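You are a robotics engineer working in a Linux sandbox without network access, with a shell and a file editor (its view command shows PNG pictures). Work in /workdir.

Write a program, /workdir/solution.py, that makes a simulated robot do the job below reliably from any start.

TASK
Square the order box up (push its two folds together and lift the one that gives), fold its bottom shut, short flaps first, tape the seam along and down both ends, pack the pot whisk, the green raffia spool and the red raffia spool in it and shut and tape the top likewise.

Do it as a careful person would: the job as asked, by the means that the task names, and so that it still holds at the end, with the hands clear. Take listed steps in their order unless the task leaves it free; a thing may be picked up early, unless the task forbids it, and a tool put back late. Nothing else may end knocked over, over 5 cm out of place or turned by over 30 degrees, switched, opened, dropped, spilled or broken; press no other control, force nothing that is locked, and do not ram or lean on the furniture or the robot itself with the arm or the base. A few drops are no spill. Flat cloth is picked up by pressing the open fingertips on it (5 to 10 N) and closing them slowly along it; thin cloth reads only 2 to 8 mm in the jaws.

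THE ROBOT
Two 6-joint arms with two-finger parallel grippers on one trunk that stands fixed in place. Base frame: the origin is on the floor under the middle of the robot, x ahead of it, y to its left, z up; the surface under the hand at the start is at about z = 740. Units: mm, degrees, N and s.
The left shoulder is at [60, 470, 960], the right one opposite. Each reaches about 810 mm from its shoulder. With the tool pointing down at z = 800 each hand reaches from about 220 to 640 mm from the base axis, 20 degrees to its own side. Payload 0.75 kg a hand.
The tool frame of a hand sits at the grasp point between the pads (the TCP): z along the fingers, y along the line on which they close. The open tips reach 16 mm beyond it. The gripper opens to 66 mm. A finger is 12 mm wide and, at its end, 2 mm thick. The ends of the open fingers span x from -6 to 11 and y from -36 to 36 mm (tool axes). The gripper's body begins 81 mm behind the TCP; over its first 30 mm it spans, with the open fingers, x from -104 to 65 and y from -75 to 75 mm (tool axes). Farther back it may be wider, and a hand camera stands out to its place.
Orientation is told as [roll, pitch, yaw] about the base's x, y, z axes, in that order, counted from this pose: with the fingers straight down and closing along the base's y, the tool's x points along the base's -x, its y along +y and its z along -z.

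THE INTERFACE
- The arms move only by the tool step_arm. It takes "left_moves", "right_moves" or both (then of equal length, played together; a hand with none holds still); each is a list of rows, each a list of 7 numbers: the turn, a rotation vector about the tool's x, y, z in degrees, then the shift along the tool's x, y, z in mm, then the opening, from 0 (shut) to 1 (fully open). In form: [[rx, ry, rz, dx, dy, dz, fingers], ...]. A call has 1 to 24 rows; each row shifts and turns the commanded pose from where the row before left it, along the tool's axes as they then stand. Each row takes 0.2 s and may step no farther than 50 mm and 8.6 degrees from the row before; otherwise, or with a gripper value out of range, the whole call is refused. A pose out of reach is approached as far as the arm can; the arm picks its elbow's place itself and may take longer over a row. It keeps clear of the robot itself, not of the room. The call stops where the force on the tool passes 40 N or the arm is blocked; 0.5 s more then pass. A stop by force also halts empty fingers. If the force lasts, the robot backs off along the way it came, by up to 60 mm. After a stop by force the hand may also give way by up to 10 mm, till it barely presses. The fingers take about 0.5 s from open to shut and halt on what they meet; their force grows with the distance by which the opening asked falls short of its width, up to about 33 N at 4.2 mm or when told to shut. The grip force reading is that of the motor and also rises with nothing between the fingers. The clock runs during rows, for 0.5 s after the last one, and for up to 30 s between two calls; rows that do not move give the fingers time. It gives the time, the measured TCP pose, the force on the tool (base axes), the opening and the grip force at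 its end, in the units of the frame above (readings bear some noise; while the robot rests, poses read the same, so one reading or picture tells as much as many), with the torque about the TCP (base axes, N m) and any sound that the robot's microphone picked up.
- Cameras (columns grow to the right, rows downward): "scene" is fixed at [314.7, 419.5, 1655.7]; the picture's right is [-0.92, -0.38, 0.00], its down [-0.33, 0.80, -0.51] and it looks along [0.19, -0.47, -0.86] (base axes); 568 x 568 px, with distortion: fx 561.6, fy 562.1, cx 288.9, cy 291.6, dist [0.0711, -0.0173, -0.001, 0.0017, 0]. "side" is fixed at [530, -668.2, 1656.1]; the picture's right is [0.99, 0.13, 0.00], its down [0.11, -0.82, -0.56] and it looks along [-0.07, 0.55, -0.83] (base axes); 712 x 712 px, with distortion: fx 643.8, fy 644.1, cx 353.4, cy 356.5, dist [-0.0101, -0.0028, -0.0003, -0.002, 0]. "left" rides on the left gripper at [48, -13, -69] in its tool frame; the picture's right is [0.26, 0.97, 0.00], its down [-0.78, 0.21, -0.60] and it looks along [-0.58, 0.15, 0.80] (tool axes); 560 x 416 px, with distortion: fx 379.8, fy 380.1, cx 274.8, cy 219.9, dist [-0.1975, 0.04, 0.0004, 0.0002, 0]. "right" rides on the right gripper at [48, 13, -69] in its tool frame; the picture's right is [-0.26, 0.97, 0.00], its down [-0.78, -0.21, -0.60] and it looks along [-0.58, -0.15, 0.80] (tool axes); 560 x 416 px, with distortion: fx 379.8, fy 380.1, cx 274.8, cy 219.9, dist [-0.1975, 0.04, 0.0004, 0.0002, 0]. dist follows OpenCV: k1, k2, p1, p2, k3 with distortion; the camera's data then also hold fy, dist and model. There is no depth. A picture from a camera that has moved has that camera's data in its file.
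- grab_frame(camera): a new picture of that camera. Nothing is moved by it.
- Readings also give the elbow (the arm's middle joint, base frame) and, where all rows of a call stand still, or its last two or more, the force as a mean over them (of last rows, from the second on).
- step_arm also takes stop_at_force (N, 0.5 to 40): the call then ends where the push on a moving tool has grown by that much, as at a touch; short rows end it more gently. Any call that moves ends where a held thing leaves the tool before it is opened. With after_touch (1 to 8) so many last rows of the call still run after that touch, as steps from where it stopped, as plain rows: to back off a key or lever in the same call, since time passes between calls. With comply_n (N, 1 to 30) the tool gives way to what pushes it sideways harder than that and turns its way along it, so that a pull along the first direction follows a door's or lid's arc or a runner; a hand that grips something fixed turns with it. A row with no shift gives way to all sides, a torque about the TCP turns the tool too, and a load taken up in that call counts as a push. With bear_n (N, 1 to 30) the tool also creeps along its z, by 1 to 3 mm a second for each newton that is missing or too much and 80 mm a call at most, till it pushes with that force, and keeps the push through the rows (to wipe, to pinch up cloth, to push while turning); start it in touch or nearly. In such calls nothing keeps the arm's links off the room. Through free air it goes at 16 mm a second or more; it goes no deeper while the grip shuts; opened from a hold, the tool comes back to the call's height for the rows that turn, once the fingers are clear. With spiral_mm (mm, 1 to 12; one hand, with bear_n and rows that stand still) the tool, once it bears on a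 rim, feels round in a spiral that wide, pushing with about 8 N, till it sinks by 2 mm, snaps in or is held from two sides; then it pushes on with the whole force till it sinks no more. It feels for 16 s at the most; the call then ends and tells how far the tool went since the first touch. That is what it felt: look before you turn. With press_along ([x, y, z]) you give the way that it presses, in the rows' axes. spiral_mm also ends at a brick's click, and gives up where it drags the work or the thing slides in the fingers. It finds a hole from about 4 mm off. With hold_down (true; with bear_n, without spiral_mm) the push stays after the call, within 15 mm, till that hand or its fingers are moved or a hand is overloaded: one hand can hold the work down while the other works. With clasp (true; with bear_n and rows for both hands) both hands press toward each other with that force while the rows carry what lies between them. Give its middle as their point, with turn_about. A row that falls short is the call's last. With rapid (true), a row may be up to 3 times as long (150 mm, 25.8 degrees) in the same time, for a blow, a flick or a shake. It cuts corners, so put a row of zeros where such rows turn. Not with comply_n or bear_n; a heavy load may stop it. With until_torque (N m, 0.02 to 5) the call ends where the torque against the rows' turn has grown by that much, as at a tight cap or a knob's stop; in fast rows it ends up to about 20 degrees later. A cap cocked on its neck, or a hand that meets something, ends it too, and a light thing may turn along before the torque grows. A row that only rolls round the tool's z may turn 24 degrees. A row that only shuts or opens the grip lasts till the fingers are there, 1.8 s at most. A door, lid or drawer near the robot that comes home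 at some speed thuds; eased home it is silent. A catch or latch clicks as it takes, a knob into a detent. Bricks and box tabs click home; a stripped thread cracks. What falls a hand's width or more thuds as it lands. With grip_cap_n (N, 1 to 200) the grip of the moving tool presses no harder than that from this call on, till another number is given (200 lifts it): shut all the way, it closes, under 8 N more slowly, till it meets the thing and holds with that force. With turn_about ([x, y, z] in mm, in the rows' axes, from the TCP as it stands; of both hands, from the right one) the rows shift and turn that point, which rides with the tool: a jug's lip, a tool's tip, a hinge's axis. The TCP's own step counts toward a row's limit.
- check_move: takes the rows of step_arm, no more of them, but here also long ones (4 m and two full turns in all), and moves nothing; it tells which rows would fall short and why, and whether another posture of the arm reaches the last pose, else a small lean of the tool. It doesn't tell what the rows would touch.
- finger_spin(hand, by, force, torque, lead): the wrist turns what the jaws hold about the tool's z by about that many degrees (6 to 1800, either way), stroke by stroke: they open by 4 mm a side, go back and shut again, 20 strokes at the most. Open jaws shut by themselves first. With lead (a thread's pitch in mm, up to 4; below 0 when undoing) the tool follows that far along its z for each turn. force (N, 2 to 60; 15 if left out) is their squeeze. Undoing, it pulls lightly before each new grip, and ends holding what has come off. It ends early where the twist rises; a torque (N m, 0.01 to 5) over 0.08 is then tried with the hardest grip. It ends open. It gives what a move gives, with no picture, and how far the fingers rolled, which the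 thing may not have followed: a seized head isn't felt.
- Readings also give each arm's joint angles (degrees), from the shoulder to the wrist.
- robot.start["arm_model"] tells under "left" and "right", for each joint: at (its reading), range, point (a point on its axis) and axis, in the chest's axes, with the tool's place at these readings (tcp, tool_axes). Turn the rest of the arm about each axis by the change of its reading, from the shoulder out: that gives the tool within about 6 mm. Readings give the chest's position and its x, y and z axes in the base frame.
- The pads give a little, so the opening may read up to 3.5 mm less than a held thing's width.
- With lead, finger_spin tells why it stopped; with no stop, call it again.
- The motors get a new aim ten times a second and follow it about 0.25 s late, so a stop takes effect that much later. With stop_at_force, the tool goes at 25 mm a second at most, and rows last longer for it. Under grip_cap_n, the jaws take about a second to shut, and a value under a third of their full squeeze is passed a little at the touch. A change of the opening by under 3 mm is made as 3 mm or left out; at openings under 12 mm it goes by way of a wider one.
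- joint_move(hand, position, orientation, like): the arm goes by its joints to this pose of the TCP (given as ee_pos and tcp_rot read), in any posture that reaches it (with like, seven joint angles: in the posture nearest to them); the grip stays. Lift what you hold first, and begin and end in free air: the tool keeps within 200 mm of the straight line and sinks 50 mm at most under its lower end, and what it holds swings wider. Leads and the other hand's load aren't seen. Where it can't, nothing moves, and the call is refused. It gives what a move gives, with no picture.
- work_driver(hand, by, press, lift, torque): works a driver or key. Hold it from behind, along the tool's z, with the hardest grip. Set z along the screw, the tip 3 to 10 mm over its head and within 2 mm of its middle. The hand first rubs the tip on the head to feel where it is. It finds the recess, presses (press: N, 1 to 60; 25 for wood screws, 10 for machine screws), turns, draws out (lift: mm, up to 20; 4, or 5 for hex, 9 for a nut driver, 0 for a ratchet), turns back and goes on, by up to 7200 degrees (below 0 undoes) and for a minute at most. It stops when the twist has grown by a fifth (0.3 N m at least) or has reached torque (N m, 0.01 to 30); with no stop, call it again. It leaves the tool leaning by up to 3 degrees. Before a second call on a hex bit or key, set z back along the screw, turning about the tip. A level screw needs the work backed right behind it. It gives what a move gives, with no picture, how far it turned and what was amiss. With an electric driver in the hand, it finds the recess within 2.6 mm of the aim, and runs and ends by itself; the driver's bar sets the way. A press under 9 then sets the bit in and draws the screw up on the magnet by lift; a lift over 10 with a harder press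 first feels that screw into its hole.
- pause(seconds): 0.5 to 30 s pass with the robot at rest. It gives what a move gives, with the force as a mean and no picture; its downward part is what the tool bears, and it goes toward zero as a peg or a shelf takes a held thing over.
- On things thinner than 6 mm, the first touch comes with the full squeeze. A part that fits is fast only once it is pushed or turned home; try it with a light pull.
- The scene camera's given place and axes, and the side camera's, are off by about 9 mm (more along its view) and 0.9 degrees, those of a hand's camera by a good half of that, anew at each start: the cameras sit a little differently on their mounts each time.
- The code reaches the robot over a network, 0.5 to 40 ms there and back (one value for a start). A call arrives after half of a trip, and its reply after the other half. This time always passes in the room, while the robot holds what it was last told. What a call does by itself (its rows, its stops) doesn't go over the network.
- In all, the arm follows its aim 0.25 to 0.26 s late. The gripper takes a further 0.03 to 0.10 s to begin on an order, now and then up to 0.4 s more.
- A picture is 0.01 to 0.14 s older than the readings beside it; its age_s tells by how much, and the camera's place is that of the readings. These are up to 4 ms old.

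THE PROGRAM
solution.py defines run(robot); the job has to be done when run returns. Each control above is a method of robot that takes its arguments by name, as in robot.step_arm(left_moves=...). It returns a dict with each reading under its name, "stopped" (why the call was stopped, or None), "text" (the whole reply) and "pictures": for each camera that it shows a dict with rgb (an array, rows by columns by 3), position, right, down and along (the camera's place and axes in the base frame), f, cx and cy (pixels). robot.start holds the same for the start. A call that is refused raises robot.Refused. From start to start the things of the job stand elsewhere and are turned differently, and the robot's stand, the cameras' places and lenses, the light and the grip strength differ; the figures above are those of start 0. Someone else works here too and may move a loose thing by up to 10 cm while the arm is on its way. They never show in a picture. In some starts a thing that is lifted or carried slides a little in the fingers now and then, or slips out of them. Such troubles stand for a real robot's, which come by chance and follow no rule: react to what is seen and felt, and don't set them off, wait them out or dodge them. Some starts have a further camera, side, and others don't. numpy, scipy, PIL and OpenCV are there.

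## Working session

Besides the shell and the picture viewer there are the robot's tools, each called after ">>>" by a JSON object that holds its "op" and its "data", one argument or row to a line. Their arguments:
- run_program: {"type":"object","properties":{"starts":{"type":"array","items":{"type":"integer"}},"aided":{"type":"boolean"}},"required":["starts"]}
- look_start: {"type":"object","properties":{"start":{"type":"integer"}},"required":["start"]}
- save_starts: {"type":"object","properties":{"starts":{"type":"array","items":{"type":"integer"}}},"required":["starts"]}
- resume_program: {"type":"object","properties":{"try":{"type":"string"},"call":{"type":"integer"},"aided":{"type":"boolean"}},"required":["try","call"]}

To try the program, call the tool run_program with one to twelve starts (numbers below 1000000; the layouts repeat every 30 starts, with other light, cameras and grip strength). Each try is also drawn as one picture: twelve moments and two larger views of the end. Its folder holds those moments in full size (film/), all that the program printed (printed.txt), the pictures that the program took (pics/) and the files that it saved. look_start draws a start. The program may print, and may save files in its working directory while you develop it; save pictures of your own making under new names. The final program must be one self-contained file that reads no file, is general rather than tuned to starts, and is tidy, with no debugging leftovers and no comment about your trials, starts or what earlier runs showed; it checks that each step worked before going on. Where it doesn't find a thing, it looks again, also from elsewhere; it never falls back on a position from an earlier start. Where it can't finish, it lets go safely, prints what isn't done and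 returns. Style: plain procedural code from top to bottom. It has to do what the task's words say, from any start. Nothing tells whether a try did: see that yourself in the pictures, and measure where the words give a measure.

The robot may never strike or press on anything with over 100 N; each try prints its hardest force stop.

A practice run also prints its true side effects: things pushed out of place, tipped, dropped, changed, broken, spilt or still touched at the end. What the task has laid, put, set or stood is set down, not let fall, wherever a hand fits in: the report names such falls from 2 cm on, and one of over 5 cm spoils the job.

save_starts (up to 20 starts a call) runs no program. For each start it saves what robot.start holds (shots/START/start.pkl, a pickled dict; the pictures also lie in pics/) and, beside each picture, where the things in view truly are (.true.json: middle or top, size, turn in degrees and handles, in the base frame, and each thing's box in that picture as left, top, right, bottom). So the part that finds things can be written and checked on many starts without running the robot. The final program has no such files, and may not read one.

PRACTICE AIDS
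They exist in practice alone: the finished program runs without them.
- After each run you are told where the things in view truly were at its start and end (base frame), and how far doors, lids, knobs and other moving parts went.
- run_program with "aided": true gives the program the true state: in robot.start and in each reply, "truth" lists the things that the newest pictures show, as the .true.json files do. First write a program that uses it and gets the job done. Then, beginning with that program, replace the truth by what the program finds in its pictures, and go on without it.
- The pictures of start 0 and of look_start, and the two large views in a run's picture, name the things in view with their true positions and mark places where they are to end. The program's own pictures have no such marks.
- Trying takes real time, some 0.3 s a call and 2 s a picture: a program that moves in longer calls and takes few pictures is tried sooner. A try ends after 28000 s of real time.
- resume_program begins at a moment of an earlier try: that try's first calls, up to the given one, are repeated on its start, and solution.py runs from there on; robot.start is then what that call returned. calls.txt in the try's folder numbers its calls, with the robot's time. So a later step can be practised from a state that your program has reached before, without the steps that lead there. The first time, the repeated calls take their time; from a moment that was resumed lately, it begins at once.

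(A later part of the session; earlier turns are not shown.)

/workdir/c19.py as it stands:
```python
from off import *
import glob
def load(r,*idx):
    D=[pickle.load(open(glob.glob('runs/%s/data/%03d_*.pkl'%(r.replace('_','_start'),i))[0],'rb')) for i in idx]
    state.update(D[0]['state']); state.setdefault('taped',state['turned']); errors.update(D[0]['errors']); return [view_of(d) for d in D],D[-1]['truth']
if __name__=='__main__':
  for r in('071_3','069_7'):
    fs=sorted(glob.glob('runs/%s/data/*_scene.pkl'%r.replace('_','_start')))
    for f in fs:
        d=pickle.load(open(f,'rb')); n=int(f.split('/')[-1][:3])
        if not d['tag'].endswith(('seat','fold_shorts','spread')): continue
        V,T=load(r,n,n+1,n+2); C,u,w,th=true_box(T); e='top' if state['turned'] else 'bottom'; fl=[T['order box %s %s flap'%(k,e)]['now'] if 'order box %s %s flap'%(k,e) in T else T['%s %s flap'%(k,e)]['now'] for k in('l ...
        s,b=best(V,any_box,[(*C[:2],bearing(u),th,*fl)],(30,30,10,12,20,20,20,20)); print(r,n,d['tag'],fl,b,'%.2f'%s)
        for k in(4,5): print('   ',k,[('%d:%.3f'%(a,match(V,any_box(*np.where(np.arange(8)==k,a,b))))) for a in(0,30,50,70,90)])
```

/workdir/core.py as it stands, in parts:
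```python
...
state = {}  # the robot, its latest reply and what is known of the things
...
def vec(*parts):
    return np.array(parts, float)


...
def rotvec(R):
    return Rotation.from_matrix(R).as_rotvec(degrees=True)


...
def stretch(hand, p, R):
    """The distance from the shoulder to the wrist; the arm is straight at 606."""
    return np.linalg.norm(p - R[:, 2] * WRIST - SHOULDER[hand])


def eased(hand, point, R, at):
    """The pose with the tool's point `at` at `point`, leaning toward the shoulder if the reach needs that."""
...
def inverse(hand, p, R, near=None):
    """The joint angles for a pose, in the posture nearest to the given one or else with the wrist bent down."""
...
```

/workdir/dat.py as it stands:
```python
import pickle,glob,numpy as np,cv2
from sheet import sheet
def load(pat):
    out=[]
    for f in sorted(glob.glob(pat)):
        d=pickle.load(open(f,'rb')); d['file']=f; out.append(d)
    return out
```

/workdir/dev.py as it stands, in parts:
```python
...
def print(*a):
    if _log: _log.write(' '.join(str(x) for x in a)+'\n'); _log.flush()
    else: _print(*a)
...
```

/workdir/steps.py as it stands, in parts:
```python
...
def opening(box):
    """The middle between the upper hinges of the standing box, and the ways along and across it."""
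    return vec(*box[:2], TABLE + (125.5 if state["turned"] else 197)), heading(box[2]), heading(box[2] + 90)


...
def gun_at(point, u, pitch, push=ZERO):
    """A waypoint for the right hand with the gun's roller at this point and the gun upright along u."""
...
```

```bash
cd /workdir && ./L 170 092 | cut -c1-150 | head -70; ./L 170 093 | cut -c1-150 | head -60; python3 c24.py '09[0-3]'
```

```text
092_start15

resumed 091_start15/state/309.5.pkl shut_and_tape 0.3
[382 -141 -52 88 90 90 90 90]
#196 reach_for tape  0.75 [454 -602 12] err [5 -1]
  #202 taken plan [292 -212 81] e [-1 -3 -0] true [167 -297 -63] uns [-124 -82 -144] rel [47 0] c [-29 39] w22 [381 -141 876] yaw -48 th 88 bot 93 94 
[50 5]
  #205  plan [253 -99 40] e [2 -5 -1] true [247 -109 34] uns [-8 -5 -6] rel [49 -1] c [-6 2] w22
  #207  plan [198 -40 30] e [1 -2 -4] true [190 -46 20] uns [-9 -4 -7] rel [49 -0] c [-5 2] w22
#210 roller_offset [-46 22]
  #212  plan [198 -40 30] e [2 -1 3] true [194 -25 35] uns [-6 16 1] rel [48 0] c [-5 -4] w22 [381 -141 876] yaw -48 th 88 bot 93 94 90 90 top 0 0 5 1
#214 roller_offset [-23 29]
  #216  plan [172 -13 -52] e [-4 0 -2] true [162 0 -52] uns [-6 13 2] rel [48 -0] c [-7 -2] w22
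  #219  plan [153 -11 -52] e [6 -0 -5] true [154 0 -58] uns [-4 11 -1] rel [48 1] c [-8 -2] w22  ripx1
   #220 tape:1189 heard: rip, rip
  #221  plan [164 -12 30] e [3 -1 -3] true [163 -6 20] uns [-4 7 -7] rel [47 3] c [-6 -2] w22 [381 -141 877] yaw -48 th 88 bot 93 94 90 90 top 0 0 5 1
  #223  plan [112 -8 32] e [-1 4 0] true [107 7 34] uns [-4 12 2] rel [49 1] c [-5 -4] w22 [382 -141 876] yaw -48 th 88 bot 93 94 90 90 top 0 0 5 1
  #225  plan [108 -8 12] e [0 -1 -3] true [103 3 11] uns [-5 12 2] rel [48 0] c [-6 -3] w22 [382 -141 876] yaw -48 th 88 bot 93 94 90 90 top 0 0 4 1 r
  #227  plan [70 -2 10] e [1 0 -0] true [65 8 11] uns [-6 10 2] rel [48 0] c [-6 -3] w22  ripx1
  #229  plan [20 2 9] e [1 1 0] true [15 11 11] uns [-6 8 2] rel [48 1] c [-4 -3] w22  ripx1
  #231  plan [20 2 9] e [-0 1 0] true [14 9 11] uns [-6 7 2] rel [48 1] c [-4 -3] w22 [383 -140 876] yaw -48 th 88 bot 93 94 90 90 top 0 0 4 2
  #233  plan [-40 6 9] e [-1 1 -0] true [-49 16 12] uns [-9 9 3] rel [48 -1] c [-8 -3] w22  ripx1
   #234 touch:1172 heard: rip, rip
  #235  plan [-95 10 9] e [-3 3 -1] true [-109 15 11] uns [-12 3 3] rel [46 -2] c [-8 -1] w22 [383 -140 876] yaw -48 th 88 bot 93 94 90 90 top 0 0 3 2
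  #237  plan [-139 13 9] e [-5 -9 -15] true [-156 4 -4] uns [-11 0 3] rel [46 -1] c [-5 1] w22  ripx1
  #240  plan [-171 20 -16] e [-6 -1 -11] true [-188 14 -30] uns [-10 -4 -4] rel [46 -1] c [7 -7] w22 [383 -139 876] yaw -48 th 88 bot 93 94 90 90 top 
  #244  plan [-152 18 -16] e [10 0 3] true [-152 16 -17] uns [-10 -2 -4] rel [47 -1] c [4 -5] w22
  #246  plan [-142 17 -60] e [8 1 4] true [-153 14 -69] uns [-18 -5 -13] rel [45 -5] c [-1 -5] w23 [383 -140 876] yaw -48 th 88 bot 92 94 90 90 top 0 
   #247 tape:1201 heard: snap
  #249  plan [-204 15 81] e [1 -3 5] true [-220 18 87] uns [-17 6 1] rel [48 -3] c [-4 -4] w22 [382 -140 875] yaw -48 th 88 bot 92 94 90 90 top 0 0 3 
  #251  plan [-204 15 80] e [1 -3 6] true [-218 15 87] uns [-15 3 0] rel [48 -1] c [0 -4] w22 [382 -137 876] yaw -48 th 88 bot 92 94 90 90 top 0 0 1 2
  #253  plan [140 -141 50] e [4 -5 5] true [137 -140 60] uns [-7 6 4] rel [48 -0] c [-2 -5] w22
[45 14]
#266 tape_shades min 0.27 med 0.49 nan 0 [44 46 48 49 51 52 51 50 50 50 50 51 51 49 49 41 34 29 27 27]
#267 tape_shades min 0.10 med 0.54 nan 0 [61 61 61 61 60 59 58 56 56 55 52 53 52 52 52 13 11 11 10 12]
END T[382 -137 876] yaw -48 wz 100 th 88 bot 92 94 90 90 top 0 0 1 2 t 442.0
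093_start17

resumed 091_start17/state/287.9.pkl shut_and_tape 0.5
[386 -150 -47 88 90 90 90 90]
#176 reach_for tape  0.74 [458 -492 13] err [9 9]
#186 roller_offset [-51  25]
#189 roller_offset [-26  30]
  g#194 [153 2 -63] e [-3 -2 -8] c [3 -2] p152 r
  g#196 [153 1 -62] e [-1 -2 -8] c [3 -2] p151
  g#198 [153 -10 -11] e [-8 -1 -6] c [8 -3] p146 r
  g#203 [110 -0 11] e [2 -2 -4] c [-1 2] p98 rr
  g#205 [69 -3 11] e [2 -2 -2] c [1 3] p97 r
   #206 touch:1179 heard: rip, rip
  g#207 [16 -5 11] e [1 -1 -2] c [1 4] p98 rr
  g#209 [17 -6 11] e [1 -1 -2] c [1 4] p98
  g#211 [17 -6 11] e [1 -1 -2] c [1 4] p98
  g#213 [17 -6 11] e [1 -1 -2] c [1 4] p98
  g#215 [16 -7 11] e [0 -1 -2] c [1 4] p98
  g#217 [-45 -11 13] e [2 -2 -2] c [1 6] p98 r
   #218 touch:1179 heard: rip, rip
  g#219 [-102 -8 12] e [1 0 -2] c [-1 7] p99 rr
  g#221 [-152 -12 -2] e [-3 -10 -14] c [-0 8] p98 r
  g#229 [-153 0 -17] e [9 5 -1] c [-2 -0] p22
  g#231 [-154 -7 -32] e [7 5 -0] c [-8 -2] p26 r
  g#233 [-155 -10 -60] e [9 4 -1] c [-10 -1] p28
  g#235 [-155 -8 -78] e [10 6 0] c [-11 -1] p30
   #238 tape:1208 heard: snap
[47 10]
go@254 #255 [386 -148 -47 88 90 90 90 91] 0.89 T[385 -155 876] -48 th 88 bot 91 93 89 90 top 0 0 0 0
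#258 tape_shades min 0.02 med 0.49 nan 0 [44 46 47 49 51 50 51 49 49 47 49 49 50 49 49 39 34 30 14 2]
#259 tape_shades min 0.21 med 0.53 nan 0 [59 60 58 59 56 57 55 57 56 53 52 51 51 53 50 21 22 21 24 21]
END T[385 -155 876] yaw -48 wz 100 th 88 bot 91 93 89 90 top 0 0 0 0 t 430.2
090_10 211 B hold [45 8] rel [1 49 0] pin [-5 2 -4] rol [199 -24 31] c [-1 -3] box [-0 2] -1 ##### ############################## #####
090_10 455 T hold [43 10] rel [1 47 0] pin [-7 2 -7] rol [200 -22 33] c [-1 -4] box [2 1] -1 .#### ############################## #####
090_10 540 T hold [44 7] rel [-0 47 -1] pin [-6 2 -6] rol [198 -25 33] c [-2 -3] box [4 0] -1 ##### ############################## #####
090_11 240 B hold [43 6] rel [-1 48 -0] pin [-0 2 -4] rol [203 -25 33] c [-3 -5] box [4 -4] -2 ##### ############################## #####
090_8 276 B hold [44 7] rel [0 48 1] pin [-3 5 3] rol [199 -23 32] c [-1 -3] box [2 -6] -1 ##### ############################## #####
090_8 499 T hold [46 13] rel [2 49 1] pin [-9 4 5] rol [200 -20 35] c [0 -3] box [2 -5] -1 ##### ############################## #####
090_9 207 B hold [44 7] rel [1 48 1] pin [-2 -4 -2] rol [202 -22 32] c [-0 -4] box [-6 -4] -1 ##### ############################## #####
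091_12 217 B hold [38 4] rel [6 45 4] pin [1 -3 -10] rol [202 -23 31] c [3 -8] box [-5 1] -2 ##### ############..............#### #####
091_12 303 B hold [41 6] rel [1 47 0] pin [0 -2 -9] rol [196 -17 33] c [-1 -6] box [-6 3] -1 ##### ############################## #####
091_13 206 B hold [44 8] rel [1 47 0] pin [-6 2 -7] rol [200 -25 31] c [-1 -4] box [2 2] -1 ##### ############################## #####
091_14 164 B hold [43 6] rel [3 47 1] pin [-3 -3 5] rol [198 -19 31] c [1 -5] box [-5 -7] -1 ####. ############################## #####
091_14 254 B hold [45 7] rel [-1 47 -0] pin [-2 -2 6] rol [197 -24 32] c [-2 -2] box [-3 -6] -1 ####. ############################## #####
091_14 343 B hold [46 9] rel [0 48 0] pin [-3 -2 7] rol [197 -21 33] c [-0 -2] box [-6 -6] -0 ####. ############################## #####
091_14 427 B hold [50 5] rel [1 51 0] pin [-8 -2 11] rol [196 -26 24] c [-1 -1] box [-4 -8] -2 ####. ############################## #####
091_14 511 B hold [48 10] rel [-1 49 -1] pin [-5 -2 9] rol [198 -29 33] c [-4 -1] box [-4 -8] -2 ####. ############################## #####
091_15 210 B hold [39 8] rel [5 45 3] pin [-3 7 -4] rol [197 -26 34] c [-0 -7] box [1 2] -4 ..... ..........................#### #####
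091_15 299 B hold [38 6] rel [5 45 2] pin [-2 7 -4] rol [196 -18 34] c [1 -8] box [3 1] -3 ##### ########################..#### #####
091_16 213 B hold [47 4] rel [1 49 -0] pin [2 3 -12] rol [202 -25 34] c [1 -2] box [3 7] 1 ####. ...........################### #####
091_16 298 B hold [48 4] rel [-0 50 -1] pin [1 3 -11] rol [202 -22 33] c [0 -1] box [4 8] 1 ##### ############################## #####
091_17 190 B hold [43 9] rel [-0 47 -0] pin [-4 -2 -15] rol [199 -21 32] c [1 -3] box [-4 6] 1 .#### ############################## #####
091_17 346 B hold [43 9] rel [-0 46 0] pin [-3 -2 -16] rol [201 -23 32] c [1 -3] box [-4 4] 1 ##### ############################## #####
091_17 592 T hold [40 8] rel [1 46 1] pin [-0 -3 -15] rol [202 -19 34] c [-1 -6] box [-5 4] -0 ..... .............................# #####
091_17 679 T hold [39 7] rel [4 45 1] pin [-1 -3 -16] rol [198 -17 35] c [3 -7] box [-5 5] 0 ..... .............................# #####
091_17 766 T hold [37 5] rel [4 44 1] pin [-1 -3 -18] rol [199 -17 34] c [3 -8] box [-5 5] 0 .#### ........................###### #####
091_17 854 T hold [37 8] rel [3 45 3] pin [1 -3 -16] rol [208 -13 36] c [3 -8] box [-4 4] 1 .#### ############################## #####
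091_17 942 T hold [42 5] rel [2 46 2] pin [-1 -2 -15] rol [203 -21 33] c [2 -5] box [-4 5] 0 .#### ############################## #####
092_15 214 B hold [44 13] rel [0 49 -0] pin [-11 7 0] rol [191 -22 32] c [-5 -5] box [1 2] -4 ##### ############################## #####
093_17 189 B hold [47 10] rel [1 46 0] pin [-4 -3 -16] rol [200 -22 33] c [2 1] box [-4 6] 1 .#### ############################## #####
```

```bash
cd /workdir && cat > c27.py <<'E'
exec(open('core.py').read()+open('see.py').read()+open('steps.py').read())
np.set_printoptions(precision=0,suppress=True)
state.update(turned=False)
for hold in ((47,10),(44,13),(50,5),(40,6)):
  state['hold']=vec(*hold)
  for box in (vec(386,-150,-47),vec(382,-141,-52),vec(385,-150,-48.5)):
    middle,u,v=opening(box); o=''
    for along,high,pitch in ((-140,10,95),(-152,22,85),(-172,22,55),(-172,-7,18),(-145,-7,18),(-145,-15,18),(-145,-40,20),(-145,-61,22)):
        w=gun_at(middle+u*along+v*20+Z*high,u,pitch)
        p=w['point']-w['R']@w['at']; s=stretch('right',p,w['R']); p2,R2=eased('right',w['point'],w['R'],w['at'])
        o+=' s%.0f %s'%(s,rotvec(R2@w['R'].T)@np.column_stack([u,v,Z]) if s>588 else '')
    print(hold,box,o, inverse('right',p2,R2))
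E
python3 c27.py
```

```text
(47, 10) [ 386. -150.  -47.]  s487  s518  s584  s624 [2. 1. 6.] s602 [1. 0. 2.] s601 [1. 0. 2.] s595 [0. 0. 1.] s590 [0. 0. 0.] [ 97.  58.  39. -74.  97.  24.]
(47, 10) [ 382. -141.  -52.]  s498  s535  s616 [4. 2. 3.] s665 [ 4.  3. 13.] s642 [3. 2. 9.] s641 [3. 2. 9.] s635 [3. 2. 8.] s630 [2. 2. 7.] [ 97.  58.  39. -75.  94.  26.]
(47, 10) [ 385. -150.  -48.]  s488  s521  s591 [0. 0. 0.] s634 [3. 2. 8.] s612 [1. 1. 4.] s610 [1. 1. 4.] s605 [1. 1. 3.] s599 [1. 1. 2.] [ 97.  58.  39. -74.  96.  24.]
(44, 13) [ 386. -150.  -47.]  s479  s510  s577  s617 [2. 1. 5.] s595 [0. 0. 1.] s593 [0. 0. 1.] s588  s582  [ 97.  56.  43. -75.  94.  26.]
(44, 13) [ 382. -141.  -52.]  s490  s527  s609 [3. 1. 2.] s658 [ 4.  3. 12.] s635 [3. 2. 8.] s634 [2. 2. 8.] s628 [2. 2. 7.] s622 [2. 2. 6.] [ 97.  58.  39. -76.  93.  25.]
(44, 13) [ 385. -150.  -48.]  s481  s513  s584  s626 [2. 1. 7.] s604 [1. 0. 3.] s603 [1. 0. 3.] s597 [1. 0. 2.] s592 [0. 0. 1.] [ 97.  58.  39. -75.  95.  24.]
(50, 5) [ 386. -150.  -47.]  s493  s524  s590 [0. 0. 0.] s630 [2. 1. 7.] s608 [1. 1. 3.] s607 [1. 1. 3.] s601 [1. 1. 2.] s595 [0. 0. 1.] [ 97.  58.  39. -73.  98.  24.]
(50, 5) [ 382. -141.  -52.]  s504  s541  s621 [4. 2. 3.] s670 [ 4.  3. 14.] s648 [ 3.  2. 10.] s646 [ 3.  2. 10.] s641 [3. 2. 9.] s635 [3. 3. 8.] [ 96.  57.  39. -74.  96.  26.]
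(50, 5) [ 385. -150.  -48.]  s495  s527  s597 [1. 1. 1.] s639 [3. 2. 9.] s617 [2. 1. 5.] s616 [2. 1. 5.] s610 [1. 1. 4.] s605 [1. 1. 3.] [ 97.  58.  39. -73.  98.  24.]
(40, 6) [ 386. -150.  -47.]  s461  s492  s558  s598 [1. 0. 2.] s576  s574  s569  s564  [ 97.  51.  54. -77.  89.  31.]
(40, 6) [ 382. -141.  -52.]  s473  s510  s590 [0. 0. 0.] s638 [3. 2. 9.] s616 [2. 1. 5.] s615 [1. 1. 5.] s609 [1. 1. 4.] s604 [1. 1. 3.] [ 96.  59.  39. -77.  91.  25.]
(40, 6) [ 385. -150.  -48.]  s463  s495  s566  s607 [1. 1. 3.] s585  s584  s578  s573  [ 96.  54.  49. -77.  90.  29.]
```

```bash
cd /workdir && ./M 150 091_start15 | tail -32; ls runs/091_start15/data | tail -24 | tr '\n' ' '; cat V; cat c19.py
```

```text
stand_up@142 #142 [386 -148 -49 87 1 0 1 2] 0.82 T[382 -144 876] -49 th 87 bot 0 0 0 1
seat@154 #154 [383 -147 -48 90 -1 -2 0 2] 0.83 T[379 -145 876] -48 th 90 bot 0 -1 0 1
fold_shorts@165 #165 [381 -147 -49 87 90 90 1 2] 0.83 T[377 -144 876] -48 th 87 bot 101 101 0 1
shut_and_tape@186 #186 [382 -141 -52 88 90 90 90 90] 0.85 T[380 -142 876] -48 th 88 bot 94 94 90 90 top 0 0 6 0
#197 reach_for tape 0.75 [454 -602 12] err [5 -1]
#207 roller_offset [-65 27]
#210 roller_offset [-24 30]
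 #219 tape:1196 heard: snap
shut_and_tape@246 #246 [386 -140 -49 89 90 90 90 90] 0.90 T[382 -137 876] -48 th 88 bot 92 94 90 90
#249 tape_shades min -0.01 med -0.00 nan 0 [-0 -0 0 -0 -0 -0 -0 -1 0 -0 0 -1 -0 -0 -0 -1 -0 -1 -0 1]
#250 tape_shades min -0.01 med -0.00 nan 0 [-0 -0 -1 -1 -1 -1 -1 -1 -1 -1 -1 30 52 52 52 17 18 21 24 28]
shut_and_tape@254 #254 [386 -140 -49 89 90 90 87 105] 0.90 T[382 -137 876] -48 th 88 bot 92 94 90 90
shut_and_tape@275 #275 [384 -140 -51 89 90 90 90 90] 0.87 T[381 -138 876] -48 th 88 bot 92 94 90 90 top 0 0 3 0
#286 reach_for tape 0.75 [459 -601 14] err [5 -0]
#297 roller_offset [-67 29]
#299 roller_offset [-26 28]
 #307 touch:1172 heard: snap, rip, rip
 #318 tape:1201 heard: snap
shut_and_tape@335 #335 [385 -139 -49 88 90 90 90 90] 0.90 T[382 -137 876] -48 th 88 bot 92 93 90 90
#338 tape_shades min 0.28 med 0.49 nan 0 [42 44 46 47 49 51 51 52 52 49 51 50 51 49 49 43 36 35 29 28]
#339 tape_shades min -0.01 med 0.51 nan 0 [62 61 61 60 60 60 58 57 47 -0 -1 26 52 51 51 18 19 21 27 29]
shut_and_tape@343 #343 [385 -140 -49 89 90 90 79 94] 0.90 T[382 -137 876] -48 th 88 bot 92 93 90 90
shut_and_tape@364 #364 [383 -140 -50 88 90 90 90 90] 0.87 T[380 -138 876] -48 th 88 bot 92 93 90 90 top 0 0 3 -1
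#375 reach_for tape 0.76 [466 -605 15] err [4 -1]
#387 roller_offset [-23 24]
 #409 tape:1201 heard: snap
take_gun: the tape gun is not to be found
take_gun: the tape gun is not to be found
take_gun: the tape gun is not to be found
take_gun: the tape gun is not to be found
Stopped: the tape gun is not back in its place. Not done: shutting and taping its bottom, packing the pot whisk, packing the green raffia spool, packi
END T[382 -136 876] -48 th 88 bot 92 93 90 90 top 0 0 1 0 t 1049.1
488_right.pkl 491_right.pkl 493_right.pkl 496_right.pkl 499_right.pkl 501_right.pkl 504_right.pkl 507_right.pkl 509_right.pkl 512_right.pkl 515_right.pkl 517_right.pkl 521_right.pkl 524_right.pkl 526_right.pkl 529_right.pkl 532_right.pkl 534_right.pkl 537_right.pkl 540_right.pkl 542_right.pkl 545_right.pkl 548_right.pkl 550_right.pkl #!/usr/bin/env python3
# V cols width  run:idx[,idx][:r|c|rc] ...   raw / class pictures of the program's looks (idx = my call number)
from off import *
import sys,glob
ims=[]
for a in sys.argv[3:]:
    r,idx,*m=a.split(':'); m=m[0] if m else 'rc'
    for i in idx.split(','):
        f=glob.glob('runs/%s/data/%03d_*.pkl'%(r.replace('_','_start'),int(i)))[0]; d=pickle.load(open(f,'rb'))
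        state.update(d['state']); errors.update(d['errors']); v=view_of(d)
        for k in m:
            im=draw(v,(),k=='r')[100:-100,100:-100].copy(); cv2.putText(im,'%s %s %s'%(r,i,d['name']),(8,40),0,1.4,(0,255,255),3); ims.append(im)
sheet(ims,'v/a.png',int(sys.argv[1]),int(sys.argv[2]))
from off import *
import glob
def load(r,*idx):
    D=[pickle.load(open(glob.glob('runs/%s/data/%03d_*.pkl'%(r.replace('_','_start'),i))[0],'rb')) for i in idx]
    state.update(D[0]['state']); state.setdefault('taped',state['turned']); errors.update(D[0]['errors']); return [view_of(d) for d in D],D[-1]['truth']
if __name__=='__main__':
  for r in('071_3','069_7'):
    fs=sorted(glob.glob('runs/%s/data/*_scene.pkl'%r.replace('_','_start')))
    for f in fs:
        d=pickle.load(open(f,'rb')); n=int(f.split('/')[-1][:3])
        if not d['tag'].endswith(('seat','fold_shorts','spread')): continue
        V,T=load(r,n,n+1,n+2); C,u,w,th=true_box(T); e='top' if state['turned'] else 'bottom'; fl=[T['order box %s %s flap'%(k,e)]['now'] if 'order box %s %s flap'%(k,e) in T else T['%s %s flap'%(k,e)]['now'] for k in('left','right','front','back')]
        s,b=best(V,any_box,[(*C[:2],bearing(u),th,*fl)],(30,30,10,12,20,20,20,20)); print(r,n,d['tag'],fl,b,'%.2f'%s)
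        for k in(4,5): print('   ',k,[('%d:%.3f'%(a,match(V,any_box(*np.where(np.arange(8)==k,a,b))))) for a in(0,30,50,70,90)])
```

```bash
cd /workdir && ls runs/091_start15/data | awk -F_ '$1>405 && $1<450' | tr '\n' ' '; python3 - <<'E'
import pickle,glob
for f in sorted(glob.glob('runs/091_start15/data/4[0-4]*.pkl')):
    d=pickle.load(open(f,'rb')); g=d['truth'].get('red tape gun'); print(f[-14:],d['tag'],g and (g['centre'],g['yaw'],g.get('tilt')),d['state']['places'].get('tape gun'),d['state']['home'])
E
```

```text
422_right.pkl 425_right.pkl 427_right.pkl 430_right.pkl 433_right.pkl 435_right.pkl 438_right.pkl 441_right.pkl 443_right.pkl 446_right.pkl 449_right.pkl /422_right.pkl seek/put_gun_back ([477.0, -600.0, 769.0], 15.0, 0) None [ 466.44792912 -604.70854909   14.90050982]
/425_right.pkl reach_for/pick ([477.0, -600.0, 769.0], 15.0, 0) [ 486.29111387 -608.91855134   40.        ] [ 466.44792912 -604.70854909   14.90050982]
/427_right.pkl reach_for/pick ([477.0, -600.0, 769.0], 15.0, 0) [ 487.09119696 -611.62550484   39.77505975] [ 466.44792912 -604.70854909   14.90050982]
/430_right.pkl seek/reach_for ([477.0, -600.0, 769.0], 15.0, 0) None [ 466.44792912 -604.70854909   14.90050982]
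/433_right.pkl reach_for/pick ([477.0, -600.0, 769.0], 15.0, 0) [ 486.86002562 -606.63909627   40.        ] [ 466.44792912 -604.70854909   14.90050982]
/435_right.pkl reach_for/pick ([477.0, -600.0, 769.0], 15.0, 0) [ 487.66925534 -611.86840216   41.04403845] [ 466.44792912 -604.70854909   14.90050982]
/438_right.pkl seek/reach_for ([477.0, -600.0, 769.0], 15.0, 0) None [ 466.44792912 -604.70854909   14.90050982]
/441_right.pkl reach_for/pick ([477.0, -600.0, 769.0], 15.0, 0) [ 487.31299164 -605.74653711   40.        ] [ 466.44792912 -604.70854909   14.90050982]
/443_right.pkl reach_for/pick ([477.0, -600.0, 769.0], 15.0, 0) [ 487.92287685 -611.39127798   40.02600616] [ 466.44792912 -604.70854909   14.90050982]
/446_right.pkl seek/reach_for ([477.0, -600.0, 769.0], 15.0, 0) None [ 466.44792912 -604.70854909   14.90050982]
/449_right.pkl reach_for/pick ([477.0, -600.0, 769.0], 15.0, 0) [ 486.72611244 -607.33430882   39.        ] [ 466.44792912 -604.70854909   14.90050982]
```

```bash
cd /workdir && cat off.py | head -40; ./V 4 1500 091_15:422,425,427,430
```

```text
# offline harness: exec core+see and feed pickles
import sys,time
from dat import *
exec(open('/workdir/core.py').read()+open('/workdir/see.py').read())
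np.set_printoptions(precision=1,suppress=True,linewidth=200)
def reset():
    state.update(table={},taped=False)
    for k in errors: errors[k]=errors[k]*0
def view_of(d):
    global call,reading
    call=lambda *a,**k:{'pictures':{d['name']:d['cam']}}
    reading=lambda h:d['read'][h] if 'read' in d else (*d['pose'][h],d['q'][h])
    v=look(d['name']); v['d']=d; return v
PAL=np.uint8([[0,0,0],[200,200,200],[80,130,170],[0,0,255],[0,200,0],[0,150,255]])
def draw(v,parts=(),raw=False,crop=None):
    if raw:
        c=v['d']['cam']; K=np.array([[c['f'],0,c['cx']],[0,c['fy'],c['cy']],[0,0,1]])
        im=cv2.remap(c['rgb'][...,::-1].copy(),*cv2.initUndistortRectifyMap(K,c['dist'],None,v['lens'],v['colours'].shape[::-1],cv2.CV_32FC1),1)
    else:
        im=PAL[v['colours']]; o=np.int32(v["outline"][v["outline"][:,2]>0]); im[o[:,1],o[:,0]]=(255,0,255)
    k=2; im=cv2.resize(im,None,fx=k,fy=k,interpolation=cv2.INTER_CUBIC if raw else cv2.INTER_NEAREST); S=silhouettes(v,parts)
    for _,p in S: cv2.polylines(im,[np.int32((p*k+(k-1)/2)*16)],True,(255,255,0),1,cv2.LINE_AA,4)
    if crop is not None and S:
        P=np.vstack([p for _,p in S])*k; c=(P.min(0)+P.max(0))/2; r=np.ptp(P,axis=0).max()/2+crop
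        im=cv2.getRectSubPix(im,(int(min(2*r,1400)),)*2,(float(c[0]),float(c[1])))
    return im
def true_box(T):
    b=T['order box']; c=np.array(b['centre']); piv=np.array(T['front bottom flap']['pivot'])
    u=heading(b['yaw']); w=unit(piv-c); w=unit(w-u*(w@u)); n=np.cross(w,u); th=T['left wall']['now']
    return c+75*(u*cos(th)+n*sin(th))+n*1.75,u,w,th
```

View /workdir/v/a.png

```text
read_image /workdir/v/a.png failed: ret.returncode=1, ret.stderr=b'convert: the picture is 6000x2280 pixels; each side may be at most 4096\n'
```

```bash
cd /workdir && ./V 3 420 091_15:422,425,427:r 091_15:422,425,427:c
```

```text
(no output)
```

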